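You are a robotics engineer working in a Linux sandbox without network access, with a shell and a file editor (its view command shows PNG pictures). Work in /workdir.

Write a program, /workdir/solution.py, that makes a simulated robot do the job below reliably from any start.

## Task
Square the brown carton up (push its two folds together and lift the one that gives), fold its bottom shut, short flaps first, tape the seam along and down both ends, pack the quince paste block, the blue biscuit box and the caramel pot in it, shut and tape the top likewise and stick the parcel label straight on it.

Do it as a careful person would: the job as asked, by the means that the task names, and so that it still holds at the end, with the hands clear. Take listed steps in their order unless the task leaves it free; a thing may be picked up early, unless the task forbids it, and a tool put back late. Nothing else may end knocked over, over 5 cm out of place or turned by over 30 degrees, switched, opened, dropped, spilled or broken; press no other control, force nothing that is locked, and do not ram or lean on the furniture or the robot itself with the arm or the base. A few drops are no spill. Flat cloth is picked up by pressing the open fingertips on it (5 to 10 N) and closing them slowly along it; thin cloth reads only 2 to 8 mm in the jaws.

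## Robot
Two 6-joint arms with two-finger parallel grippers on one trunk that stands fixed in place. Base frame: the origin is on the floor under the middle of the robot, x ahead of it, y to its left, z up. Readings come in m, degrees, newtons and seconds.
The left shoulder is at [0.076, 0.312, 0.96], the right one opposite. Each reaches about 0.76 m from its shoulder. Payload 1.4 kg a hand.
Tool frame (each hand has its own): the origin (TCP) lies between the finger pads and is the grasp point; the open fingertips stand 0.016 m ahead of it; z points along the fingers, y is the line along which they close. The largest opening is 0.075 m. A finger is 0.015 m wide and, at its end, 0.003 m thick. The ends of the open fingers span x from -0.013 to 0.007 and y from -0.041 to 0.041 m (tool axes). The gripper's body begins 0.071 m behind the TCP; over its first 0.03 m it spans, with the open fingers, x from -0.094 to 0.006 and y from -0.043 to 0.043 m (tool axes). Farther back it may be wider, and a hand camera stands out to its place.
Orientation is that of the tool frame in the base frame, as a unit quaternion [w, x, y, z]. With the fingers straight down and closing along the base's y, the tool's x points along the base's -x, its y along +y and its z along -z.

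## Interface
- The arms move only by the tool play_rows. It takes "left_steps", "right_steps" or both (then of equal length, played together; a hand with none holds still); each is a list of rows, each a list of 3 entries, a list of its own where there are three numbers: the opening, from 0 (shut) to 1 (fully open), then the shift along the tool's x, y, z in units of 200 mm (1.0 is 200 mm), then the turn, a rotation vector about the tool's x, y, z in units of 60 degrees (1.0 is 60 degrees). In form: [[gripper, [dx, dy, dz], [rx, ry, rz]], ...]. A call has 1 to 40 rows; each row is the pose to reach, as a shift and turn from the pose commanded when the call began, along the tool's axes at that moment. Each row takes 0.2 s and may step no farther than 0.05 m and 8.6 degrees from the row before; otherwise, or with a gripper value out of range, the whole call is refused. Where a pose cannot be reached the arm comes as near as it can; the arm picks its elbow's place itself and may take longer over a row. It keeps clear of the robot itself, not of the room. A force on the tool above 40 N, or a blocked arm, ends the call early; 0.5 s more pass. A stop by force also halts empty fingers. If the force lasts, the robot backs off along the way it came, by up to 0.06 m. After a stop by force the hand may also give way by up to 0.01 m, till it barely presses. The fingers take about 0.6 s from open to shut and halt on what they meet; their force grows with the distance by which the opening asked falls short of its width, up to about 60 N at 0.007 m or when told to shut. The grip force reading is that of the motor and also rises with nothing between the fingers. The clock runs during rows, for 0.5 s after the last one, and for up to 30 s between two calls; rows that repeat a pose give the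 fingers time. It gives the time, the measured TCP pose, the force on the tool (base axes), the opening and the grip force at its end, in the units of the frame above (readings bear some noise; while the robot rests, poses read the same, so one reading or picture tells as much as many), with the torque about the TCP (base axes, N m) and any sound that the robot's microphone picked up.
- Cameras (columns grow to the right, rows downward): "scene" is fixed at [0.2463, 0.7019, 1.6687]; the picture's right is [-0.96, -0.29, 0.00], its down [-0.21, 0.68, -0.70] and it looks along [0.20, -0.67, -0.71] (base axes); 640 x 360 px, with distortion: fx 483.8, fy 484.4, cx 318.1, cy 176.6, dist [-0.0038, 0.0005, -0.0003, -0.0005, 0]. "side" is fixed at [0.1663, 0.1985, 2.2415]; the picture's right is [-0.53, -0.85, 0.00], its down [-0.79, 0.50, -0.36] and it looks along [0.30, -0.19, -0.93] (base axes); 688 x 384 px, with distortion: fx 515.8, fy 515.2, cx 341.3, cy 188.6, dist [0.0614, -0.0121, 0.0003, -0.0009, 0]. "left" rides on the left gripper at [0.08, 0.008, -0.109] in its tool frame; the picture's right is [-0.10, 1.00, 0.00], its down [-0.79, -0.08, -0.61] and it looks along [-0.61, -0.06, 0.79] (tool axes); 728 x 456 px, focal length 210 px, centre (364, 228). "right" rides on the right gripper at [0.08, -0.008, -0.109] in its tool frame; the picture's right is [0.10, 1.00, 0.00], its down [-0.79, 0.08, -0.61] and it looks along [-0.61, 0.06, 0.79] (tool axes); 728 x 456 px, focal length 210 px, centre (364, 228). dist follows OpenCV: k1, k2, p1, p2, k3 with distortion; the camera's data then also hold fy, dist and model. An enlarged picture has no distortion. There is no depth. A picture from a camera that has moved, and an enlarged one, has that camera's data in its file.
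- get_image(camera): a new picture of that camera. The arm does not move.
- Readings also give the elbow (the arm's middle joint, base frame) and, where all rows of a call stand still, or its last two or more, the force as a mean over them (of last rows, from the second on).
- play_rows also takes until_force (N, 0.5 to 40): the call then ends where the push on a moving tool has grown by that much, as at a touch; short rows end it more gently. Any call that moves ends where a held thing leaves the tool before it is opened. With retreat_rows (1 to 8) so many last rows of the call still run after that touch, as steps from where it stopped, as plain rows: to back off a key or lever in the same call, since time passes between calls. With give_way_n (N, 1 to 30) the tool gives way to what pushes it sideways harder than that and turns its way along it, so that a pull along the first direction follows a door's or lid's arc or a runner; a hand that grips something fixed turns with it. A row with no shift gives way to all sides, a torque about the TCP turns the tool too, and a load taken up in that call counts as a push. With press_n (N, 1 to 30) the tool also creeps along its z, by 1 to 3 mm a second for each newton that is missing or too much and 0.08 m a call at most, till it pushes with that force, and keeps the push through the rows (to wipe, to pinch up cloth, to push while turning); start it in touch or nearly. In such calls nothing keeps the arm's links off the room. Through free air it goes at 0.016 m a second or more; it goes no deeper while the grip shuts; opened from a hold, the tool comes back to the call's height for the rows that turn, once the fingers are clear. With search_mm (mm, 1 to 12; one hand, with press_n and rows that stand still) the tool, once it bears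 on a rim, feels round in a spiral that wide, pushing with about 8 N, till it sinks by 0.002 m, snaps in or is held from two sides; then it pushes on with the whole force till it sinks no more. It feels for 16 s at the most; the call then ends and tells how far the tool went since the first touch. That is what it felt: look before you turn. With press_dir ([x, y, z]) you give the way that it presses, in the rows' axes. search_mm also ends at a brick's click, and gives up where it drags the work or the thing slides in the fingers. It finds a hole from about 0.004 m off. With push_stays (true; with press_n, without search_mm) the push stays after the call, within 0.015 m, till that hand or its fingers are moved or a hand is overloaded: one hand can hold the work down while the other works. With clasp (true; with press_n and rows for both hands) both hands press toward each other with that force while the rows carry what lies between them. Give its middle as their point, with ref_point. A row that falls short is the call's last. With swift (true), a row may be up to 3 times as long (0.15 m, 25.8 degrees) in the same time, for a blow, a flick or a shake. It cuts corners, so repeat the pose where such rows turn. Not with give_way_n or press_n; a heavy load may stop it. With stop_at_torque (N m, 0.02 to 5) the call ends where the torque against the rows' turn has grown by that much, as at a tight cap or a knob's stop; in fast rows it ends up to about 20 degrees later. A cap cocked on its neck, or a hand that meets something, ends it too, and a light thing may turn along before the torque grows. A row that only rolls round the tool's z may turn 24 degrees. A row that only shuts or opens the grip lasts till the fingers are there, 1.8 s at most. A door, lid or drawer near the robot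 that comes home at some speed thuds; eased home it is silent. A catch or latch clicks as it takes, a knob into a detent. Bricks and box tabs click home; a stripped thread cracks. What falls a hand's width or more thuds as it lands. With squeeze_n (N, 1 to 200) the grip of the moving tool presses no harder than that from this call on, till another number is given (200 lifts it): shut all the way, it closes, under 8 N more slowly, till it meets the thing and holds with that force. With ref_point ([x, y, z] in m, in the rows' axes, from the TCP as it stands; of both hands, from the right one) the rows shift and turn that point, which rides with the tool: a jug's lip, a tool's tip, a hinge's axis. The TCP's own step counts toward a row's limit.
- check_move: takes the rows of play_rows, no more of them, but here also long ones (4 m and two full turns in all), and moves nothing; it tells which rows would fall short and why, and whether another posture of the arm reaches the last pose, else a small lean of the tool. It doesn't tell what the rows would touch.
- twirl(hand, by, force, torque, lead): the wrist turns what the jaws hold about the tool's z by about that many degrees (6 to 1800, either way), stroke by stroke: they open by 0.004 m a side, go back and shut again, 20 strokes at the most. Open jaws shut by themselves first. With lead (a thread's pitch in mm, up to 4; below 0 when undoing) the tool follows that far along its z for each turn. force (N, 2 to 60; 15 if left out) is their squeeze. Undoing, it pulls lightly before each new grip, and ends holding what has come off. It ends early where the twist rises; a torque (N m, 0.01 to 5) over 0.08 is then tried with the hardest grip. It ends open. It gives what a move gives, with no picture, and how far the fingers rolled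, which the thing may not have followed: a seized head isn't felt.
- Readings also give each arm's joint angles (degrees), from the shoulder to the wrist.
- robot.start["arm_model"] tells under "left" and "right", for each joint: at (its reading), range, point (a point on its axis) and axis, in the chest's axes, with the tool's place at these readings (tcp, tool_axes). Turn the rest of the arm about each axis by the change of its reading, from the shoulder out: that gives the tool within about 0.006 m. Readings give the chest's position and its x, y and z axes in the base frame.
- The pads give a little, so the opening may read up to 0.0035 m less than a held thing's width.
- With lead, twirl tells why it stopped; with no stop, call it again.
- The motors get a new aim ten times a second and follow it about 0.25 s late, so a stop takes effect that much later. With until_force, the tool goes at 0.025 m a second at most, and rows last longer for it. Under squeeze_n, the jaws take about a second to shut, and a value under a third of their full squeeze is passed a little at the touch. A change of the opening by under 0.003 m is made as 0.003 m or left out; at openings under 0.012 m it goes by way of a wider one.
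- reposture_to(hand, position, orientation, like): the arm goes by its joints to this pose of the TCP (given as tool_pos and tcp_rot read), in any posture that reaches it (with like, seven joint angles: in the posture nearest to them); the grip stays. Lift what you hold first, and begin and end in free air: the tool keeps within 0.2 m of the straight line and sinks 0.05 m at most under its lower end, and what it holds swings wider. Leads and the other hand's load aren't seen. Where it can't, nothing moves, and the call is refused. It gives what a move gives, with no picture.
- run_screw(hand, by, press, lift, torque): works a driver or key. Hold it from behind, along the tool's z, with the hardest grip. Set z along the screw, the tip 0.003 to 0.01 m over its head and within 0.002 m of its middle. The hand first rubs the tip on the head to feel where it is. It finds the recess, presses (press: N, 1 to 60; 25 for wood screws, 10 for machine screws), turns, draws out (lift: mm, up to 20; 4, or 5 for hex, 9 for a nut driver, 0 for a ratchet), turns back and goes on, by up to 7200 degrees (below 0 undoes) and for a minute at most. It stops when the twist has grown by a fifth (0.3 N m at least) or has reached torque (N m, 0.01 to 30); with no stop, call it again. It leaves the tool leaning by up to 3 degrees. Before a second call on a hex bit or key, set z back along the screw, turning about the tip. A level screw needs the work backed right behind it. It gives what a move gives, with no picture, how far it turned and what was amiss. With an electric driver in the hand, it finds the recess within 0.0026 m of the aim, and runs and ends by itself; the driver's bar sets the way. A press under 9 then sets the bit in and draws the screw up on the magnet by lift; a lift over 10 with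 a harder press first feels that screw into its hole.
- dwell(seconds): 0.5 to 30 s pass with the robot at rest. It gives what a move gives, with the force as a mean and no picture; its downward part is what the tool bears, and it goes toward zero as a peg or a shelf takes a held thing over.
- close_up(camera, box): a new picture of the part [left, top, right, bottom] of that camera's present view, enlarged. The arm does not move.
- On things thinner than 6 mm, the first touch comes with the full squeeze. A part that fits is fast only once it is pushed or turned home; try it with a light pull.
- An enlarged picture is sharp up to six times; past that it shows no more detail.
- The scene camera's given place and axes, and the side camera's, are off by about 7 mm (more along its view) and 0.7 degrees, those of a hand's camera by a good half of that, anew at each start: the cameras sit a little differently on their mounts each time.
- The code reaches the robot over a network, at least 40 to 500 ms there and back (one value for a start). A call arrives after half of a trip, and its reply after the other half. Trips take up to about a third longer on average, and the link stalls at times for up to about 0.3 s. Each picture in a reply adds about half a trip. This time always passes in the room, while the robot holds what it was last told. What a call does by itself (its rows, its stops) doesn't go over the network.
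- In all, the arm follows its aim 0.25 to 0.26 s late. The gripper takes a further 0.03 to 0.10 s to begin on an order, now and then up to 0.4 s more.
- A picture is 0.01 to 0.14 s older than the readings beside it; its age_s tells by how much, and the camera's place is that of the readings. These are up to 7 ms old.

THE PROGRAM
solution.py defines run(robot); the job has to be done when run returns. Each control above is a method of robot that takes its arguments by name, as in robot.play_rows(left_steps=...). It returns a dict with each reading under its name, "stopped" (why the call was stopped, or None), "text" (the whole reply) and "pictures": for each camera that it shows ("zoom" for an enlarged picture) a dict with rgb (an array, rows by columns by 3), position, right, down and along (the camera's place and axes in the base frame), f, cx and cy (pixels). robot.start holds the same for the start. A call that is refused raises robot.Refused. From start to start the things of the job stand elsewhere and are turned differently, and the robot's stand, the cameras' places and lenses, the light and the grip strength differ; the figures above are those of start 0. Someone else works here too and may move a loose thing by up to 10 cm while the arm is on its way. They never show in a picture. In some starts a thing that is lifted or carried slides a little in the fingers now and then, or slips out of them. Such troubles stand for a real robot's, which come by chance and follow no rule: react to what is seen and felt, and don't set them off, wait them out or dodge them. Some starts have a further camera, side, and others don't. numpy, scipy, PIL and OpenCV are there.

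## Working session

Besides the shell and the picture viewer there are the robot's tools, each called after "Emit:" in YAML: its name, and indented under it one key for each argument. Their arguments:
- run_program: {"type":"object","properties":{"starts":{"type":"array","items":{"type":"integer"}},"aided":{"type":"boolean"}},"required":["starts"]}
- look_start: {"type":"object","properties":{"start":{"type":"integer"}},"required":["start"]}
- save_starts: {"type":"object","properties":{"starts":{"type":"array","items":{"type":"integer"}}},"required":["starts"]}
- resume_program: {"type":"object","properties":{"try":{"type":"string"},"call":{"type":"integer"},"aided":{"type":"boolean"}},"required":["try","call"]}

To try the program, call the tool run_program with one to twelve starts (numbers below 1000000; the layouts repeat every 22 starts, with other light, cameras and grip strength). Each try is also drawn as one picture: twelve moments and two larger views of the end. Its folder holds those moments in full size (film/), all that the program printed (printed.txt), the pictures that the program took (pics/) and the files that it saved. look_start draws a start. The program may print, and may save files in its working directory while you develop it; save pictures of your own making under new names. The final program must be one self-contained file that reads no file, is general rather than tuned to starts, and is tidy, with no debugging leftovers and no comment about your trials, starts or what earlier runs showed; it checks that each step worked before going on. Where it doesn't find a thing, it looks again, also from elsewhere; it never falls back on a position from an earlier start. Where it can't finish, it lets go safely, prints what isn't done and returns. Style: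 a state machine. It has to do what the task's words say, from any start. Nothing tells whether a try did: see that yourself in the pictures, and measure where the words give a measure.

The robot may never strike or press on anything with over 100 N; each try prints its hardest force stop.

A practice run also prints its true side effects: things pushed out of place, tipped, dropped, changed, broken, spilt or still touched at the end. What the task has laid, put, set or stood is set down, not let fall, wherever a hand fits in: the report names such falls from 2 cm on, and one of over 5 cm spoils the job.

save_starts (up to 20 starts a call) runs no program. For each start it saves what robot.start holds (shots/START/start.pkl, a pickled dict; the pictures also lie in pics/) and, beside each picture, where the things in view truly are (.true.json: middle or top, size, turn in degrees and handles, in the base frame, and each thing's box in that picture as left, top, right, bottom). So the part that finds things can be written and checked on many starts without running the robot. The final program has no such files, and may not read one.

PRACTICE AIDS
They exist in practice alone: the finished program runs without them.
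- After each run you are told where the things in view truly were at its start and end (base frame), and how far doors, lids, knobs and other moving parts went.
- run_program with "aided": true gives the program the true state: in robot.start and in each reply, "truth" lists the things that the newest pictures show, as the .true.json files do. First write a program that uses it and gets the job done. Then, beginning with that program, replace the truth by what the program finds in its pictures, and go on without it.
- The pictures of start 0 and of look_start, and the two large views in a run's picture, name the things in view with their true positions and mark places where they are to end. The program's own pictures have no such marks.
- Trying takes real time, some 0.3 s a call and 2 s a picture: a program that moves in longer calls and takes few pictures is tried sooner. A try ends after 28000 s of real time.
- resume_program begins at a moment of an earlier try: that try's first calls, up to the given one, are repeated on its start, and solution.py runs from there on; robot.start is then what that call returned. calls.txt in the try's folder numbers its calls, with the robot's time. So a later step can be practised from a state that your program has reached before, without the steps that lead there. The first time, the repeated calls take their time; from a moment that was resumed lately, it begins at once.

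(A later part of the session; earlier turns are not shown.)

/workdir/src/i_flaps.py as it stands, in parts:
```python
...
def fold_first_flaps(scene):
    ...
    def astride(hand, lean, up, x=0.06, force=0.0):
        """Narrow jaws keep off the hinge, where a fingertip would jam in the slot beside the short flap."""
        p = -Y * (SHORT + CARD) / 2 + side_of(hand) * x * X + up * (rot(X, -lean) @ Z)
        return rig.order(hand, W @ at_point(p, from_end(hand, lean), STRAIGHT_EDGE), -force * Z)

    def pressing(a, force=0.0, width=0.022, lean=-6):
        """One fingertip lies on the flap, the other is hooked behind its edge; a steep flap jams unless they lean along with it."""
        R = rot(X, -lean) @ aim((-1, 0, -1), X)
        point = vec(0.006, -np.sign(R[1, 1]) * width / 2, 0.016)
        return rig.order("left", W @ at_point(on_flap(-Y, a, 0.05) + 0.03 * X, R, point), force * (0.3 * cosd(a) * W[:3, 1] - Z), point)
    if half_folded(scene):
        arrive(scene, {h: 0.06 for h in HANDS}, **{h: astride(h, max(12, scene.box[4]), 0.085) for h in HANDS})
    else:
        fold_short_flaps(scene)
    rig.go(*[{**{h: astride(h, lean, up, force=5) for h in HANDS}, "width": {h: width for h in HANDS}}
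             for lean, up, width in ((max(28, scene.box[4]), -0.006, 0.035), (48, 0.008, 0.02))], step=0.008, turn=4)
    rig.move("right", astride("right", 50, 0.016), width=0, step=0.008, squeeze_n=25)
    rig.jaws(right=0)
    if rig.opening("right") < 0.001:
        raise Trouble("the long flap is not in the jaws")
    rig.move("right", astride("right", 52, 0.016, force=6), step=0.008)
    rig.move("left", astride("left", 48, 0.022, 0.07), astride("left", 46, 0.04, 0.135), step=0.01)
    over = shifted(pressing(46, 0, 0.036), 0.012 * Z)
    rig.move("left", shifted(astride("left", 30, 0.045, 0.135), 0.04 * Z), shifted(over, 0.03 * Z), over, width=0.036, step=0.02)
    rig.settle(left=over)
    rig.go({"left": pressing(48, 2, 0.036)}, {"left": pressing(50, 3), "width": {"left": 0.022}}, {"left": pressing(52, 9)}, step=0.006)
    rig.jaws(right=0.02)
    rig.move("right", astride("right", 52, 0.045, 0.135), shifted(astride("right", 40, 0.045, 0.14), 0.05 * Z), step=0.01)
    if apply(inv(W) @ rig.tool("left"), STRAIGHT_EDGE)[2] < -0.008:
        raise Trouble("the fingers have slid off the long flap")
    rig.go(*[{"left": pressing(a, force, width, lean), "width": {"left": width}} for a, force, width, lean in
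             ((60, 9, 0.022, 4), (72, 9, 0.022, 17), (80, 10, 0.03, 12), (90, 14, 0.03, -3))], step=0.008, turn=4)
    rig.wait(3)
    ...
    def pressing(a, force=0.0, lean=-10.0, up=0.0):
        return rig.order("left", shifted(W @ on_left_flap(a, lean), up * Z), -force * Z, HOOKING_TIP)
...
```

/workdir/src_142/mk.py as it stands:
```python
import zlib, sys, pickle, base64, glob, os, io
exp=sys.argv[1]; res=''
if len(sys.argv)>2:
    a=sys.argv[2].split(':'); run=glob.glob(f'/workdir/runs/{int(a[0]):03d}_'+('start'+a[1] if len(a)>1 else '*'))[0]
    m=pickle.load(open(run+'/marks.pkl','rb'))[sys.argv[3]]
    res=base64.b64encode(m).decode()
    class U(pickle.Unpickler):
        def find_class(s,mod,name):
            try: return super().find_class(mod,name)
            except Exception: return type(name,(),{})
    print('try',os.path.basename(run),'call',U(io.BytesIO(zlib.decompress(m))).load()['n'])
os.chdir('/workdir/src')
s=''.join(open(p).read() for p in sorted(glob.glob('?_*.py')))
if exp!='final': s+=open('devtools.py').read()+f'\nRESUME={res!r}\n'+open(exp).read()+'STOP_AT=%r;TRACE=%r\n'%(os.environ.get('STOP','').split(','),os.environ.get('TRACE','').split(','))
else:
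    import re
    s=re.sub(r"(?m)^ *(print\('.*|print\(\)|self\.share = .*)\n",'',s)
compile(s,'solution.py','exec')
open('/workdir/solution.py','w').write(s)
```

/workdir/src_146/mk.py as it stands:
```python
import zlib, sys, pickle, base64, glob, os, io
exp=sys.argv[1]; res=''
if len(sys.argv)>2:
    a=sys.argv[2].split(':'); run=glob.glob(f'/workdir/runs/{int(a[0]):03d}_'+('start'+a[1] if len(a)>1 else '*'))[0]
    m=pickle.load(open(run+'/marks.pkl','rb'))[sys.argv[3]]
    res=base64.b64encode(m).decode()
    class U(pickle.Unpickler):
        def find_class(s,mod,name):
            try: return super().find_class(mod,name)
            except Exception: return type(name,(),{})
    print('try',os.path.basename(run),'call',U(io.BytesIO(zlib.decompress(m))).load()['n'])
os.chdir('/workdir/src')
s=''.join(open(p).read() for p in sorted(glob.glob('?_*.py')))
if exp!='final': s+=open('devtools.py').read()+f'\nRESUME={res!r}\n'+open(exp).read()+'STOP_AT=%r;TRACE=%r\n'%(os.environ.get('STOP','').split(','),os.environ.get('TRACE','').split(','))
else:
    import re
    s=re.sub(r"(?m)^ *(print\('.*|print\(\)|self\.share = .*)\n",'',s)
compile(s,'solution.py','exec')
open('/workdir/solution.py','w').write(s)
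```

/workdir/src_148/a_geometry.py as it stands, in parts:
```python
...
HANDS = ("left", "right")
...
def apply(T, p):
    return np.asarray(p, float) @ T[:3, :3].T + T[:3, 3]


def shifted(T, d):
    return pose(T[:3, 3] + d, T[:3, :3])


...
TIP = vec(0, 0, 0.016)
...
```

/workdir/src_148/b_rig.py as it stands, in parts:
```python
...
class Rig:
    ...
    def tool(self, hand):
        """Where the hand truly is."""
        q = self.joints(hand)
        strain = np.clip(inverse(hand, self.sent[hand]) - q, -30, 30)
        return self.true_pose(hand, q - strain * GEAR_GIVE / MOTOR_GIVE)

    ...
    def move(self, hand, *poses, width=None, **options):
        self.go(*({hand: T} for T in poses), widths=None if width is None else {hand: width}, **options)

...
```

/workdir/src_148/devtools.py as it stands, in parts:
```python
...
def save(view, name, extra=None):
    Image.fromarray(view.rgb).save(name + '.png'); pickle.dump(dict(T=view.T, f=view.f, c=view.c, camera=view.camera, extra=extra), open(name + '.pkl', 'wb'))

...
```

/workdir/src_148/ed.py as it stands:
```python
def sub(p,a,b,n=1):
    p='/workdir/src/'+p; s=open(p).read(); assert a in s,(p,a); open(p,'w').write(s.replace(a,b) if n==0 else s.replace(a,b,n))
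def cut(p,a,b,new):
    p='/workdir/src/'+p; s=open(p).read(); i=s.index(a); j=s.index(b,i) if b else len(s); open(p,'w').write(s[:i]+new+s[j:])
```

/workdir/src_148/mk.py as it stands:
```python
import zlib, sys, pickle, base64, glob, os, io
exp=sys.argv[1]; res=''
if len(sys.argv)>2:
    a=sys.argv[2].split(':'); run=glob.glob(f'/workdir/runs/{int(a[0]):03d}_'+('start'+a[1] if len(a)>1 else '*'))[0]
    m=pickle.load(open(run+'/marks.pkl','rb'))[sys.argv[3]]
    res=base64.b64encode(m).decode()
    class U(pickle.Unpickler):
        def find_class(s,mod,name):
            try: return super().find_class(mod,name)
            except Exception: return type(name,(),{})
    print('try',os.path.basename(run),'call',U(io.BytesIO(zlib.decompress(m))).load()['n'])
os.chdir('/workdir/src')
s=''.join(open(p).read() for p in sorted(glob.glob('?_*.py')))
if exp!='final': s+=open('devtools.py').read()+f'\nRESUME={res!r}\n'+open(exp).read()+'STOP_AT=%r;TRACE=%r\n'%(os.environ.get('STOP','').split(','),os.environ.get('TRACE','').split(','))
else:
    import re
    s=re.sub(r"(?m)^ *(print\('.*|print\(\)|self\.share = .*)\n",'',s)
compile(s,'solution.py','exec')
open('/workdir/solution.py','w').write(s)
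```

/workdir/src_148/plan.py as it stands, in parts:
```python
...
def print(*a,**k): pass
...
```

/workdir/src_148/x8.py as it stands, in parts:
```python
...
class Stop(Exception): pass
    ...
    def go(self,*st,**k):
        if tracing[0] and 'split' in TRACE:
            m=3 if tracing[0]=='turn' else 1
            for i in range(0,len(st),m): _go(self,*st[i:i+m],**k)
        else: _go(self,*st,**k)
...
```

```bash
cd /workdir/src; cat x8.py; grep -n "STRAIGHT_EDGE =\|^TIP\|^LONG\|^SHORT\|CARD =" ?_*.py; ls /workdir/runs/159_start227/pics | sed -n 1,400p | tr '\n' ' ' | cut -c1-3000
```

```text
import builtins
LOG=open('log.txt','w',buffering=1)
def print(*a,**k): builtins.print(*a,**k,file=LOG)
say=builtins.print
def report(job):
    scene,rig=job.scene,job.rig; th=rig.robot.fresh
    try:
        if scene.box is None: tube_err(scene,'  ',scene.share[0])
        else: box_err(scene,'  ',scene.share[0])
        if scene.share[1]: print('   (wide search %d)'%scene.share[1])
        if scene.box is not None:
            b,z,_=true_box(th,scene.box[2]); F=placed(b[0],b[1],z,b[2])
            if job.done and job.done[-1] in GOODS:
                print('   goods',*[n[0]+fm(1000*apply(inv(F),t['centre']))+'y%.0f t%.0f'%(wrap(t['yaw']-b[2],180),t['tilt']) for n in job.done if n in GOODS for t in [rig.robot.th.get(TRUE_NAME[n])] if t])
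            if 'top taped' in job.done and 'parcel label' in th:
                t=th['parcel label']; print('   true label',fm(1000*apply(inv(F),t['centre'])),'yaw%.0f'%wrap(t['yaw']+90-b[2],180),'tilt',t['tilt'],fm(1000*(vec(*t['foot_top_z'])-z)))
    except Exception as e: print('   report failed',repr(e))
class Stop(Exception): pass
def run(robot):
    scene,rig,extra=begin(robot)
    job=Job.__new__(Job); job.rig,job.scene,job.done,job.tries=rig,scene,[],collections.Counter(); state='survey'; trail=[]
    job.spot=None
    if extra: state,job.done,job.tries=extra[:3]; job.spot=extra[3] if len(extra)>3 else None if scene.box is None else scene.box[:3].copy()
    job.taping_spot=extra[4] if extra and len(extra)>4 else job.spot
    if 'INSPECT' in TRACE: state='inspect'
    if 'S84' in TRACE: scene.box[4:]=0,84,0,84
    if RESUME and abs(robot.start['t']-rig.now['t'])>15:
        rig.note(robot.start); rig.astray=set(HANDS)
        for h in HANDS: rig.sent[h],rig.cmd[h],rig.width[h]=rig.read_pose(h),rig.true_pose(h,rig.joints(h)),rig.opening(h)
        rig.look('scene'); rig.look('left')
        for n in GOODS:
            if n in scene.places and TRUE_NAME[n] in rig.robot.th: scene.places[n]=true_place(rig.robot.th,n)
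    tracing=[False]; _play=Rig.play
    def play(self,*a,**k):
        try: _play(self,*a,**k)
        finally:
            if tracing[0] in ('square','drag','stand') and scene.box is None:
                T,sq,fl=true_carton(rig); F=T@inv(FLAT_TO_TUBE); lf=apply(F,(0,.175,0)); rf=apply(F,vec(0,-.035,CARD)+SHORT*vec(0,-cosd(sq),sind(sq)))
                print('  @%d'%rig.robot.n,'lf',fm(1000*(lf-TABLE*Z)),'yaw%.0f sq%.0f tilt%.0f rz%.0f'%(heading(F[:3,0]),sq,math.degrees(math.acos(min(1,F[2,2]))),1000*(rf[2]-TABLE)),'l',fm(1000*(apply(rig.tool('left'),TIP)-lf)),'r',fm(1000*(apply(rig.tool('right'),TIP)-rf)),'o%.0f'%(1000*rig.opening('right')),*[fm(rig.now[h+'_wrist_force']) for h in HANDS],'lean',*['%.0f'%math.degrees(math.asin(rig.tool(h)[1,2])) for h in HANDS])
            elif tracing[0] and scene.box is None:
                n=rig.robot.n; print('  @%d'%n,*[k[0]+fm(true_place(rig.robot.th,k)*(1000,1000,1)) for k in GOODS],fm(1000*apply(rig.tool('left'),STRAIGHT_EDGE)),fm(rig.now['left_wrist_force']))
            if tracing[0]=='turn':
                n=rig.robot.n; rig.zoom(scene.overview,vec(.44,-.1,.9),0.25); T,sq,fl=true_carton(rig)
                print('  @%d'%n,fm(1000*T[:3,3]),fm(T[:3,0],2),*[h[0]+''.join(fm(1000*apply(inv(T)@rig.tool(h),(0,s*rig.opening(h)/2,.016))) for s in (-1,1)) for h in HANDS])
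            elif tracing[0] and scene.box is not None:
                n=rig.robot.n; rig.robot.fresh={}; save_views([rig.zoom(scene.overview,scene.rim()[:3,3],0.17)],'z%03d'%n,dict(rig.robot.fresh))
                try:
                    t,z,tilt=true_box(rig.robot.fresh,scene.box[2]); F=inv(placed(t[0],t[1],z,t[2]))
                    print('  @%d'%n,fm(t*(1000,1000,1,1,1,1,1,1)),'tilt%.0f'%tilt,*[h[0]+fm(1000*apply(F@rig.tool(h),STRAIGHT_EDGE))+'o%.0f'%(1000*rig.opening(h)) for h in HANDS],fm(rig.now['left_wrist_force']))
                except Exception as e: print('  @%d'%n,repr(e))
    Rig.play=play; _go=Rig.go
    def go(self,*st,**k):
        if tracing[0] and 'split' in TRACE:
            m=3 if tracing[0]=='turn' else 1
            for i in range(0,len(st),m): _go(self,*st[i:i+m],**k)
        else: _go(self,*st,**k)
    Rig.go=go
    drops=[t for t in TRACE if t.startswith('D:')]; _tape=tape_seam
    def dropping(scene):
        if not drops:
            if 'ONLY' in TRACE: raise Stop()
            return _tape(scene)
        d=[float(a) for a in drops.pop(0).split(':')[1:]]; job.tries.clear(); print('DROP',d)
        gun=Gun(scene); gun.fetch(); path=rig.swing('right',[gun.order(0.12,0.03,50,aside=-0.15)])
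        rig.play({'right':path[:max(1,int(len(path)*d[0]))]})
        if len(d)>1: rig.move('right',gun.order(d[1],0.075,55,aside=d[4]),gun.order(d[1],d[2],d[3],aside=d[4]))
        rig.jaws(right=0.05); rig.wait(1.5); rig.jaws(right=0); raise Trouble('dropped')
    globals()['tape_seam']=dropping
    def wrap_state(name):
        f=getattr(job,name)
        def g():
            if name=='inspect' and 'inspect' in STOP_AT and trail: raise Stop()
            if name!='inspect':
                tries=job.tries.copy(); tries[name,len(job.done)]-=1
                if scene.overview is not None: mark(scene,'%s%d'%(name,rig.robot.n),(name,job.done,tries,job.spot,job.taping_spot))
                if name in STOP_AT and trail: raise Stop()
                trail.append(name)
            tracing[0]=name in TRACE and name
            try: r=f()
            except (Trouble,robot.Refused) as e:
                trail.append('!%d[%s]'%(rig.robot.n,str(e)[:60])); status(rig,'\n   at trouble'); save_views([rig.look('scene')],'t%03d'%rig.robot.n,dict(rig.robot.th)); show_truth(rig); raise
            if name=='inspect': report(job)
            if name in ('survey','clear','recover'): things(scene,'  ')
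            return r
        setattr(job,name,g)
    for n,f in list(Job.__dict__.items()):
        if callable(f) and n not in ('__init__','work','let_go','unpacked','tried','reach','at_spot','forget'): wrap_state(n)
    try: job.work(state)
    except Stop: pass
    except Exception: traceback.print_exc(file=LOG); trail.append('CRASH')
    if 'PEEK' in TRACE and 'labelled' in job.done:
        try:
            s=np.sign(scene.overview.T[1,3]+0.15)
            for k in range(2):
                shove(scene,vec(0.46,-0.1*s*0-0.05,s*(28,55)[k])); scene.find_carton()
        except Exception as e: print('peek',repr(e)); job.let_go()
        scene.carton_views()
    say(' '.join(t for t in trail if t[0] in '!C') or 'smooth run',len(trail),len(job.done))

a_geometry.py:123:TIP = vec(0, 0, 0.016)
a_geometry.py:124:STRAIGHT_EDGE = vec(0.006, 0, 0.016)                       # the fingertips' corner on the camera's side
c_models.py:54:LONG, SHORT, HIGH, CARD = 0.21, 0.14, 0.101, 0.0035
000_left.json 000_left.png 000_right.json 000_right.png 000_scene.json 000_scene.png 000_side.json 000_side.png 004_scene.json 004_scene.png 005_right.json 005_right.png 006_left.json 006_left.png 007_side.json 007_side.png 009_right.json 009_right.png 010_left.json 010_left.png 013_right.json 013_right.png 014_left.json 014_left.png 016_right.json 016_right.png 017_left.json 017_left.png 020_right.json 020_right.png 021_left.json 021_left.png 023_right.json 023_right.png 024_left.json 024_left.png 027_scene.json 027_scene.png 028_right.json 028_right.png 029_left.json 029_left.png 030_side.json 030_side.png 033_right.json 033_right.png 034_left.json 034_left.png 036_right.json 036_right.png 037_left.json 037_left.png 040_right.json 040_right.png 041_left.json 041_left.png 045_left.json 045_left.png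 048_left.json 048_left.png 055_left.json 055_left.png 062_left.json 062_left.png 065_left.json 065_left.png 068_left.json 068_left.png 074_left.json 074_left.png 080_left.json 080_left.png 083_left.json 083_left.png 085_left.json 085_left.png 093_left.json 093_left.png 100_left.json 100_left.png 102_zoom.json 102_zoom.png 103_left.json 103_left.png 104_right.json 104_right.png 107_zoom.json 107_zoom.png 108_left.json 108_left.png 109_right.json 109_right.png 114_zoom.json 114_zoom.png 115_left.json 115_left.png 116_right.json 116_right.png 119_zoom.json 119_zoom.png 120_left.json 120_left.png 121_right.json 121_right.png 139_zoom.json 139_zoom.png 140_left.json 140_left.png 141_right.json 141_right.png 144_zoom.json 144_zoom.png 145_right.json 145_right.png 157_zoom.json 157_zoom.png 158_left.json 158_left.png 159_right.json 159_right.png 160_zoom.json 160_zoom.png 161_left.json 161_left.png 162_right.json 162_right.png 165_zoom.json 165_zoom.png 166_zoom.json 166_zoom.png 167_left.json 167_left.png 168_right.json 168_right.png 170_zoom.json 170_zoom.png 172_zoom.json 172_zoom.png 174_zoom.json 174_zoom.png 176_zoom.json 176_zoom.png 179_zoom.json 179_zoom.png 182_zoom.json 182_zoom.png 184_zoom.json 184_zoom.png 186_zoom.json 186_zoom.png 188_zoom.json 188_zoom.png 191_zoom.json 191_zoom.png 193_zoom.json 193_zoom.png 195_zoom.json 195_zoom.png 197_zoom.json 197_zoom.png 199_zoom.json 199_zoom.png 201_zoom.json 201_zoom.png 204_zoom.json 204_zoom.png 207_zoom.json 207_zoom.png 211_zoom.json 211_zoom.png 212_left.json 212_left.png 213_right.json 213_right.png 214_zoom.json 214_zoom.png 215_left.json 215_left.png 216_right.json 216_right.png 220_zoom.json 220_zoom.png 221_right.json 221_right.png 230_zoom.json 230_zoom.png 231_left.json 231_left.png 232_right.json 232_right.png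 235_zoom.json 235_zoom.png 236_zoom.json 236_zoom.png 237_left.json 237_left.png 238_right.json 238_right.png 240_zoom.json 240_zoom.png 242_zoom.json 242_zoom.png 244_zoom.json 244_zoom.png 246_zoom.json 246_zoom.png 248_zoom.json 248_zoom.png 250_zoom.json 250_zoom.png 253_zoom.json 253_zoom.png 255_zoom.json 255_zoom.png 257_zoom.json 257_zoom.png 259_zoom.json 259_zoom.png 2
```

```bash
cd /workdir/runs/159_start227; ls | head -40; grep -n "" calls.txt | sed -n 146,175p | cut -c1-110; python3 - <<'E'
from PIL import Image
import glob
names=[176,179,182,184,186,188,191,193,195,197,199,201]
ims=[Image.open('pics/%03d_zoom.png'%n).convert('RGB') for n in names]
print(ims[0].size)
w,h=ims[0].size
ims=[i.crop((int(w*.2),0,int(w*.8),h)).resize((420,int(420*h/(w*.6)))) for i in ims]
w,h=ims[0].size
M=Image.new('RGB',(w*4,h*3))
for k,i in enumerate(ims): M.paste(i,(k%4*w,k//4*h))
M.save('/tmp/m.png')
E
```

```text
calls.txt
film
film.png
log.txt
marks.pkl
pics
printed.txt
solution.py
t415.pkl
v087.pkl
v091.pkl
v097.pkl
v101.pkl
v117.pkl
v120.pkl
v133.pkl
v136.pkl
v141.pkl
v183.pkl
v186.pkl
v189.pkl
v200.pkl
v205.pkl
v238.pkl
v241.pkl
v261.pkl
v290.pkl
v348.pkl
v352.pkl
v362.pkl
v366.pkl
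v378.pkl
v381.pkl
v391.pkl
v394.pkl
v398.pkl
v406.pkl
v446.pkl
v456.pkl
v467.pkl
146:146 232.4 s play_rows
147:147 232.6 s close_up
148:148 238.3 s play_rows
149:149 238.5 s close_up
150:150 241.9 s play_rows
151:151 242.1 s close_up
152:152 244.2 s play_rows
153:153 246.1 s play_rows
154:154 246.3 s close_up
155:155 247.4 s play_rows
156:156 247.5 s close_up
157:157 249.9 s play_rows
158:158 250.0 s close_up
159:159 253.4 s play_rows
160:160 253.5 s close_up
161:161 256.6 s play_rows
162:162 256.7 s close_up
163:163 257.7 s play_rows
164:164 257.8 s close_up
165:165 258.8 s play_rows
166:166 258.9 s close_up
167:167 262.6 s play_rows
168:168 262.8 s close_up
169:169 264.1 s play_rows
170:170 264.3 s close_up
171:171 268.2 s play_rows
172:172 268.4 s close_up
173:173 271.7 s play_rows
174:174 271.9 s close_up
175:175 275.6 s dwell
(640, 358)
```

View /tmp/m.png

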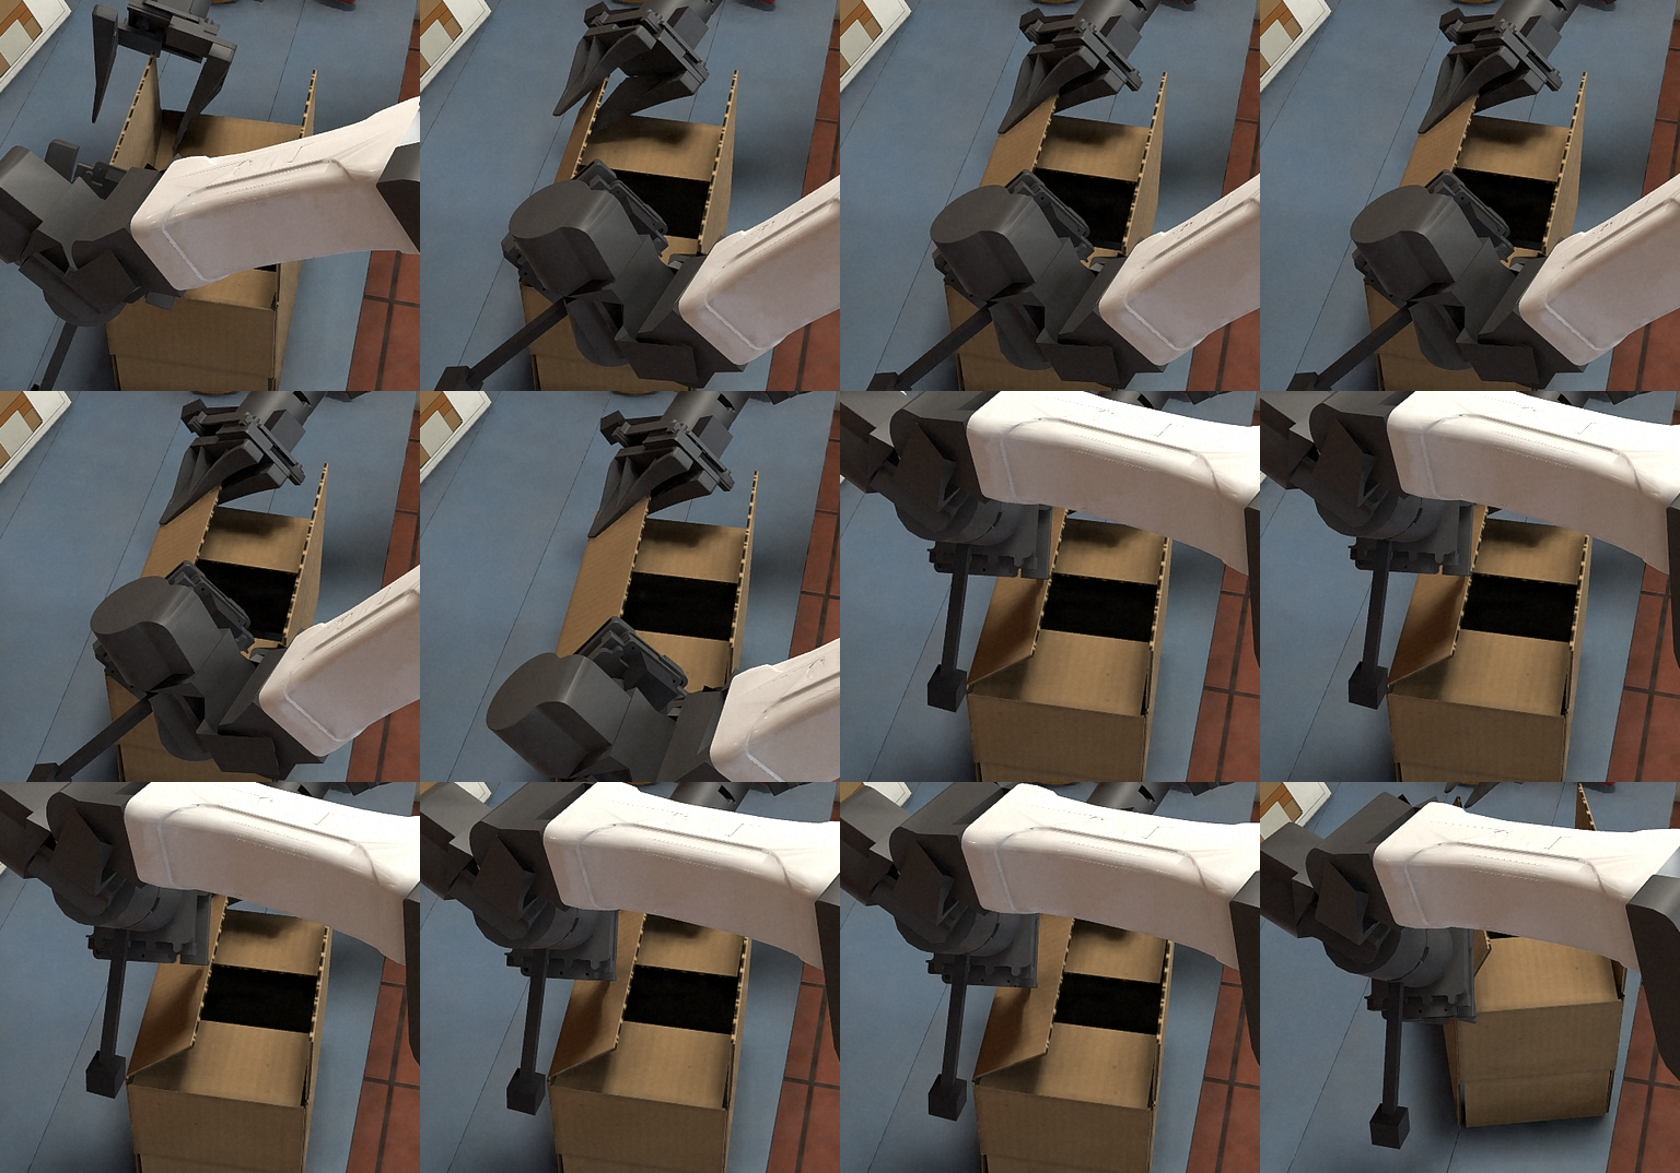

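```bash
cd /workdir/src; cp -r /workdir/src /workdir/src_159; PYTHONPATH=. python3 - <<'E'
from ed import *
sub('i_flaps.py','''    rig.go(*[{**{h: astride(h, lean, up, force=5) for h in HANDS}, "width": {h: width for h in HANDS}}
             for lean, up, width in ((max(28, scene.box[4]), -0.006, 0.035), (48, 0.008, 0.02))], step=0.008, turn=4)
''','''    rig.go({**{h: astride(h, max(28, scene.box[4]), -0.006, force=5) for h in HANDS}, "width": {"left": 0.045, "right": 0.035}},
           {"left": astride("left", 48, 0.013, force=5), "right": astride("right", 48, 0.008, force=5), "width": {"left": 0.036, "right": 0.02}},
           step=0.008, turn=4)
''')
sub('i_flaps.py','''    rig.move("left", astride("left", 48, 0.022, 0.07), astride("left", 46, 0.04, 0.135), step=0.01)
    over = shifted(pressing(46, 0, 0.036), 0.012 * Z)
    rig.move("left", shifted(astride("left", 30, 0.045, 0.135), 0.04 * Z), shifted(over, 0.03 * Z), over, width=0.036, step=0.02)
''','''    held_at = apply(rig.tool("right"), TIP)
    rig.move("left", astride("left", 48, 0.028, 0.07), astride("left", 46, 0.045, 0.135), step=0.01)
    W = shifted(W, (apply(rig.tool("right"), TIP) - held_at) * (1, 1, 0))       # the carton may have slid along
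    over = shifted(pressing(46, 0, 0.036), 0.012 * Z)
    rig.go({"left": shifted(astride("left", 30, 0.045, 0.135), 0.04 * Z), "right": astride("right", 52, 0.016, force=6)},
           {"left": shifted(over, 0.03 * Z)}, {"left": over}, step=0.02)
''')
sub('i_flaps.py','''"""Narrow jaws keep off the hinge, where a fingertip would jam in the slot beside the short flap."""''','''"""The inner fingertip must keep off the hinge, where it would jam in the slot beside the short flap."""''')
E
TRACE=first_flaps STOP=second_flap python3 mk.py x8.py 159:227 first_flaps136
```

```text
try 159_start227 call 136
```

Emit:
resume_program:
  try: "159_start227"
  call: 136
  aided: true

```text
start 227: the program ran to its end; ended at 273 s after 42 calls; force stops 0; side effects: none; picture: runs/160_start227/film.png
truly, at the start (base frame, m): brown carton middle [0.415, -0.142, 0.742], turned -82.0 degrees; quince paste block middle [0.509, 0.036, 0.758], turned -140.0 degrees; brown carton inside top [0.371, -0.148, 0.813], turned -82.0 degrees; blue biscuit box middle [0.568, 0.183, 0.761], turned -59.0 degrees; caramel pot middle [0.398, 0.159, 0.764], turned 95.0 degrees; parcel label middle [0.699, 0.11, 0.815], turned -101.0 degrees; brown carton left bottom flap middle [0.329, -0.118, 0.748], turned to 0.0 degrees (shut 90.0, open 0.0); brown carton front bottom flap middle [0.33, -0.153, 0.742], turned to 0.0 degrees (shut 90.0, open 0.0); brown carton left wall middle [0.411, -0.107, 0.748], turned to 2.0 degrees (shut 90.0, open 0.0); brown carton left top flap middle [0.492, -0.096, 0.748], turned to 0.0 degrees (shut 90.0, open 0.0); brown carton back bottom flap middle [0.348, -0.292, 0.751], turned to 0.0 degrees (shut 90.0, open 0.0); brown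 carton front top flap middle [0.501, -0.13, 0.742], turned to 0.0 degrees (shut 90.0, open 0.0); brown carton back wall middle [0.434, -0.28, 0.751], turned to 178.0 degrees (shut 90.0, open 0.0); brown carton back top flap middle [0.52, -0.269, 0.751], turned to 0.0 degrees (shut 90.0, open 0.0)
truly, at the end (base frame, m): brown carton middle [0.358, 0.012, 0.861], turned -90.0 degrees; quince paste block middle [0.522, 0.241, 0.758], turned -180.0 degrees; brown carton inside top [0.43, 0.012, 0.906], turned -90.0 degrees; blue biscuit box middle [0.523, 0.331, 0.761], turned -1.0 degrees; caramel pot middle [0.335, 0.331, 0.764], turned -145.0 degrees; parcel label middle [0.699, 0.11, 0.815], turned -101.0 degrees; brown carton left bottom flap middle [0.43, 0.083, 0.91], turned to 86.8 degrees (shut 90.0, open 0.0); brown carton left wall middle [0.429, 0.119, 0.861], turned to 90.0 degrees (shut 90.0, open 0.0); brown carton front bottom flap middle [0.358, 0.012, 0.948], turned to 0.1 degrees (shut 90.0, open 0.0); brown carton back bottom flap middle [0.475, 0.013, 0.935], turned to 49.7 degrees (shut 90.0, open 0.0); brown carton left top flap middle [0.429, 0.119, 0.779], turned to 0.9 degrees (shut 90.0, open 0.0); brown carton back wall middle [0.502, 0.013, 0.861], turned to 90.0 degrees (shut 90.0, open 0.0); brown carton right bottom flap middle [0.43, -0.059, 0.91], turned to 86.6 degrees (shut 90.0, open 0.0); brown carton right wall middle [0.431, -0.095, 0.861], turned to 90.0 degrees (shut 90.0, open 0.0); brown carton front top flap middle [0.359, 0.012, 0.775], turned to 1.3 degrees (shut 90.0, open 0.0); brown carton back top flap middle [0.501, 0.013, 0.775], turned to 1.2 degrees (shut 90.0, open 0.0)
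truly, parts that move: brown carton left bottom flap turns from 90 (shut) to 0 (open) degrees: 0 at the start, 0 to 117.4 on the way, 86.8 at the end; brown carton front bottom flap turns from 90 (shut) to 0 (open) degrees: 0 at the start, 0 to 0.1 on the way, 0.1 at the end; brown carton left wall turns from 90 (shut) to 0 (open) degrees: 2 at the start, 2 to 135 on the way, 90 at the end; brown carton left top flap turns from 90 (shut) to 0 (open) degrees: 0 at the start, 0 to 5.3 on the way, 0.9 at the end; brown carton back bottom flap turns from 90 (shut) to 0 (open) degrees: 0 at the start, -11.8 to 90.3 on the way, 49.7 at the end; brown carton front top flap turns from 90 (shut) to 0 (open) degrees: 0 at the start, 0 to 4.7 on the way, 1.3 at the end; brown carton back wall turns from 90 (shut) to 0 (open) degrees: 178 at the start, 45 to 178 on the way, 90 at the end; brown carton back top flap turns from 90 (shut) to 0 (open) degrees: 0 at the start, -2.9 to 1.2 on the way, 1.2 at the end
smooth run 1 1
```

```bash
cd /workdir/src; cat /workdir/runs/160_start227/log.txt; cat z_job.py; cat devtools.py | sed -n 1,60p
```

```text
MARK first_flaps136 t216
  @137 (435,14,92,90,-1,-0,0,0) tilt0 l(141,-87,100)o75 r(-135,-88,101)o75 (0,0,1)
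   confirm (-3,1,0) 0.65 (-3,1,0) 0.65
  @142 (435,14,92,90,-1,-0,0,0) tilt0 l(140,-87,47)o75 r(-135,-88,43)o75 (3,0,0)
  @144 (435,14,92,90,-1,-0,0,0) tilt0 l(139,-87,44)o75 r(-133,-86,44)o75 (3,1,1)
  @146 (436,15,92,90,-1,117,0,117) tilt0 l(69,-85,-9)o75 r(-67,-86,-4)o75 (-2,-1,6)
   shorts (-9,-5)
  @148 (436,15,92,90,24,93,0,96) tilt0 l(67,-83,16)o40 r(-60,-80,15)o42 (1,0,8)
  @150 (431,14,91,90,47,100,0,88) tilt0 l(66,-81,11)o37 r(-60,-74,3)o3 (0,0,5)
  @152 (430,14,91,90,47,100,0,88) tilt0 l(67,-81,10)o37 r(-59,-74,3)o3 (1,1,5)
  @154 (430,14,91,90,48,100,0,88) tilt0 l(67,-82,11)o37 r(-60,-75,6)o3 (-0,1,6)
  @156 (430,14,91,90,48,87,0,88) tilt0 l(136,-54,28)o37 r(-60,-75,7)o3 (3,-2,-1)
  @158 (430,14,91,90,49,87,0,88) tilt0 l(34,-37,52)o37 r(-59,-75,7)o3 (-3,0,-1)
  @160 (430,14,91,90,49,87,0,88) tilt0 l(31,-33,47)o37 r(-59,-75,7)o3 (2,1,1)
  @162 (430,14,91,90,49,87,0,88) tilt0 l(32,-34,49)o37 r(-59,-75,7)o3 (-1,1,-1)
  @164 (429,14,91,90,48,87,0,88) tilt0 l(35,-39,34)o25 r(-60,-75,6)o3 (3,-1,11)
  @166 (427,13,91,90,46,87,0,97) tilt0 l(33,-39,35)o23 r(-60,-80,6)o20 (2,0,10)
  @168 (426,13,90,90,45,86,0,86) tilt0 l(33,-38,36)o23 r(-134,-66,83)o20 (2,1,11)
  @170 (430,13,90,90,90,90,0,90) tilt0 l(35,-24,6)o30 r(-135,-62,84)o20 (-2,1,13)
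  @173 (430,12,90,90,50,87,0,87) tilt0 l(34,-34,100)o36 r(-134,-62,84)o20 (-7,2,-3)
   box (430,12,90,90,50,87,0,87) e (8,3,0,-0,0,-1,-1,-0)  a0.91
MARK second_flap178 t272


# ================================================================ the job


MILESTONES = ("squared", "bottom taped", *PACKING, "top taped", "labelled")
WITH_GOODS = ("clear", "bring", "pack", "recover")


class Job:
    """The state machine. A working state does one step; "inspect" then looks at the carton and names the next state."""

    def __init__(self, robot):
        self.rig = Rig(robot)
        self.scene = Scene(self.rig)
        self.done = []
        self.spot = self.taping_spot = None     # where the carton is to go next, and where it is taped
        self.tries = collections.Counter()

    def work(self, state="survey"):
        while state != "finished" and self.tried(state) < 6:
            self.tries[state, len(self.done)] += 1
            try:
                state = getattr(self, state)() or "inspect"
            except (Trouble, self.rig.robot.Refused) as trouble:
                print(f"{state}: {trouble}")
                self.let_go()
                state = "survey" if state == "survey" else "recover" if state in WITH_GOODS else "inspect"
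        missing = [f"{step} packed" if step in GOODS else step for step in MILESTONES if step not in self.done]
        print("The job is done." if state == "finished" else f"Given up at '{state}'. Not done: {', '.join(missing)}.")

    def tried(self, state):
        return self.tries[state, len(self.done)]

    def forget(self, *states):
        for state in states:
            self.tries[state, len(self.done)] = 0

    def at_spot(self, spot, state):
        """This state, or first the one that brings the folded carton to the spot for it."""
        self.spot, box, support = spot, self.scene.box, self.scene.support
        there = near(box, spot, 0.027, 8) and support(box) > min(0.06, support(spot) - 0.012)
        return state if there or self.tried("shove") > min(self.tried(state) + 2, 4) else "shove"

    def reach(self, milestone):
        if milestone not in self.done:
            self.done.append(milestone)

    def let_go(self):
        """Takes the hands off the work, the upper one first; what they carry goes back to its place."""
        rig = self.rig
        rig.wait(1)
        for h in sorted(HANDS, key=lambda h: -apply(rig.tool(h), WRIST_IN_TOOL)[2]):
            put_back = self.scene.put_back[h] if rig.opening(h) > 0.015 else None
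            here = rig.tool(h)
            try:
                rig.cmd[h] = rig.order(h, here) if put_back else here
                rig.sync(h)
                if put_back:
                    rig.move(h, rig.order(h, shifted(here, max(0.03, 1.0 - here[2, 3]) * Z)), step=0.015)
                    put_back()
                else:
                    rig.jaws(**{h: min(0.075, rig.opening(h) + 0.015)})
                    back = shifted(here @ pose(-0.06 * Z), 0.02 * Z)
                    rig.move(h, *[rig.eased(h, shifted(back, s * max(0.0, 1.02 - back[2, 3]) * Z)) for s in (0, 0.3, 0.6, 1)], step=0.015)
                self.scene.home(h)
            except (Trouble, rig.robot.Refused) as trouble:
                print(f"letting go: {trouble}")
            self.scene.put_back[h] = rig.load[h] = None

    # ---- states that look

    def survey(self):
        self.scene.survey(POSTURES)
        self.scene.home()
        for name in (*GOODS, GUN, LABEL):
            if name not in self.scene.places:
                self.scene.seek(name)
        return "clear"

    def inspect(self):
        scene = self.scene
        views = scene.find_carton()
        self.forget("inspect")
        if scene.box is None:
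            if not all(out_of_way(scene, name, scene.places[name]) for name in GOODS):
                return "clear"
            if scene.tube[3] > (86 if self.tried("square") < 3 else 78):
                return "stand"
            return "square" if near(scene.tube, opening_spot(scene), *((0.025, 8) if lies_flat(scene) else (0.15, 20))) else "drag"
        self.reach("squared")
        end = "bottom" if scene.legs else "top"
        if scene.gun_away:
            return "return_gun"
        if scene.box[6] > 41:
            if f"{end} taped" not in self.done:
                if not (self.tried("tape") and taped(scene, views)):
                    return self.at_spot(self.taping_spot, "tape")
                self.reach(f"{end} taped")
            if scene.legs:
                roomy = vec(packing_spot(scene)[0] + 0.01, -0.15, -8)
                return self.at_spot(roomy, "turn") if turning_hold(scene) > 0.015 else "turn"
            if not label_on_top(scene, views):
                return self.at_spot(labelling_spot(scene), "label")
            return "finished" if "labelled" in self.done else "smooth"
        if scene.box[4] > 41:
            return "second_flap"
        if not near(scene.box, packing_spot(scene), 0.025, 10):
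            return "place"
        if not scene.legs and self.unpacked():
            if "flared" not in self.done:
                return "flare"
            name = self.unpacked()[0]
            spare = self.tried("pack") > self.tried("bring") + 1
            return "bring" if name in scene.places and not ready(scene, name, scene.places[name], spare) else "pack"
        barred = not scene.legs or max(scene.box[[4, 6]]) > 5 or self.tried("first_flaps")
        if barred and not half_folded(scene) and self.tried("spread") <= self.tried("first_flaps"):
            return "spread"
        return "first_flaps"

    def recover(self):
        """Finds the goods again. One that is gone from the table after the hand was over the open carton has fallen in."""
        scene = self.scene
        over_carton = not scene.legs and norm(self.rig.tool("left")[:2, 3] - scene.box[:2]) < 0.2
        for name in self.unpacked():
            try:
                scene.seek(name, ON_SIDE.get(name, name))
            except Trouble:
                if not over_carton or name != self.unpacked()[0]:
                    raise
                scene.places.pop(name, None)
        for name, look in ON_SIDE.items():
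            if look in scene.places:
                lay_flat(scene, name)
                return "recover"
        return "inspect"

    # ---- states that work

    def clear(self):
        clear_table(self.scene)

    def drag(self):
        drag_flat(self.scene)

    def square(self):
        square_up(self.scene)

    def stand(self):
        stand_up(self.scene)

    def place(self):
        shift_open_carton(self.scene, packing_spot(self.scene))

    def spread(self):
        spread_long_flaps(self.scene)

    def flare(self):
        flare_short_flaps(self.scene)
        self.reach("flared")

    def first_flaps(self):
        fold_first_flaps(self.scene)

    def second_flap(self):
        self.taping_spot = taping_spot(self.scene)
        carry_by_flap(self.scene, self.taping_spot, flap_pinch(self.scene.box[6]))
        fold_second_long_flap(self.scene)

    def shove(self):
        shove(self.scene, self.spot)

    def tape(self):
        tape_seam(self.scene)

    def return_gun(self):
        if return_gun(self.scene):
            self.forget("return_gun", "shove")
            return "inspect"
        self.spot = spot_off_gun(self.scene)
        if near(self.scene.box, self.spot, 0.01, 5):
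            raise Trouble("the gun is out of reach")
        return "shove"

    def turn(self):
        turn_over(self.scene)

    def unpacked(self):
        return [name for name in PACKING if name not in self.done]

    def bring(self):
        make_room(self.scene, self.unpacked()[0])
        make_ready(self.scene, self.unpacked()[0])

    def pack(self):
        name = self.unpacked()[0]
        pack(self.scene, name)
        self.reach(name)

    def label(self):
        stick_label(self.scene)

    def smooth(self):
        smooth_label(self.scene)
        self.reach("labelled")


def run(robot):
    Job(robot).work()

# ---------------------------------------------------------------- DEV ONLY
import pickle, zlib, base64, copy, traceback, time
from PIL import Image
np.set_printoptions(precision=4, suppress=True, linewidth=200)


class Spy:
    def __init__(self, robot, n):
        self._r = robot; self.n = n; self.start = robot.start; self.Refused = robot.Refused; self.last = None; self.th = {}; self.fresh = {}
    def __getattr__(self, name):
        f = getattr(self._r, name)
        def g(**k):
            r = f(**k); self.n += 1; self.last = r; self.th.update({t['name']: t for t in r.get('truth') or []}); self.fresh.update({t['name']: t for t in r.get('truth') or []} if name in ('get_image', 'close_up') else {})
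            extra = [l for l in r['text'].split('\n') if not any(l.startswith(p) for p in ('t:', 'left_', 'right_', 'chest', 'taken', 'left joints allow', 'right joints allow', 'stops so far')) and 'times; it has' not in l and not l.startswith('heard: rip')]
            if extra and name not in ('check_move','reposture_to'): print('   [%d %s]' % (self.n, name), ' | '.join(extra).replace('; the commanded pose is now the measured one','')[:200])
            return r
        return g

def plain(o):
    return o
SAVED = {}
def mark(scene, name, extra=None):
    rig = scene.rig; keep = rig.robot; rig.robot = None; ov = scene.overview; rgb = ov.rgb; ov.rgb = None; ov.colours = np.zeros(ov.colours.shape, np.uint8)
    SAVED[name] = zlib.compress(pickle.dumps(dict(n=keep.n, rig=rig.__dict__, scene={k: v for k, v in scene.__dict__.items() if k not in ('rig', 'overview')}, ov=ov.__dict__, extra=extra)))
    rig.robot = keep; ov.rgb = rgb
    pickle.dump(SAVED, open('marks.pkl', 'wb'))
    print('MARK', name, 't%.0f' % rig.now.get('t'))

def begin(robot):
    st = pickle.loads(zlib.decompress(base64.b64decode(RESUME))) if RESUME else None
    rig = Rig.__new__(Rig)
    spy = Spy(robot, st['n'] if st else 0)
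    scene = Scene(rig)
    if st:
        rig.__dict__.update(st['rig']); rig.robot = spy; scene.__dict__.update(st['scene'])
        scene.overview = View.__new__(View); scene.overview.__dict__.update(st['ov'])
    else:
        rig.__init__(spy)
    return scene, rig, (st['extra'] if st else None)

def save(view, name, extra=None):
    Image.fromarray(view.rgb).save(name + '.png'); pickle.dump(dict(T=view.T, f=view.f, c=view.c, camera=view.camera, extra=extra), open(name + '.pkl', 'wb'))

def status(rig, tag='', hands=HANDS):
    out = []
    for h in hands:
        T = rig.tool(h); C = rig.cmd[h]
        out.append('%s p%s e%s %.1fd F%s o%.1f' % (h[0].upper(), fm(T[:3, 3] * 1000), fm((T[:3, 3] - C[:3, 3]) * 1000), angle_between(T, C), fm(rig.now[h+'_wrist_force']), rig.opening(h) * 1000))
    print(tag, ' | '.join(out))

def fm(v, d=0):
    return '(' + ','.join(('%.' + str(d) + 'f') % a for a in v) + ')'

def zoom_at(rig, camera, p, half, name=None):
    z = rig.zoom(rig.look(camera), p, half)
    if name: save(z, name)
    return z

def truth(rig):
```

```bash
cd /workdir/src; TRACE=first_flaps python3 mk.py x8.py
```

```text
(no output)
```

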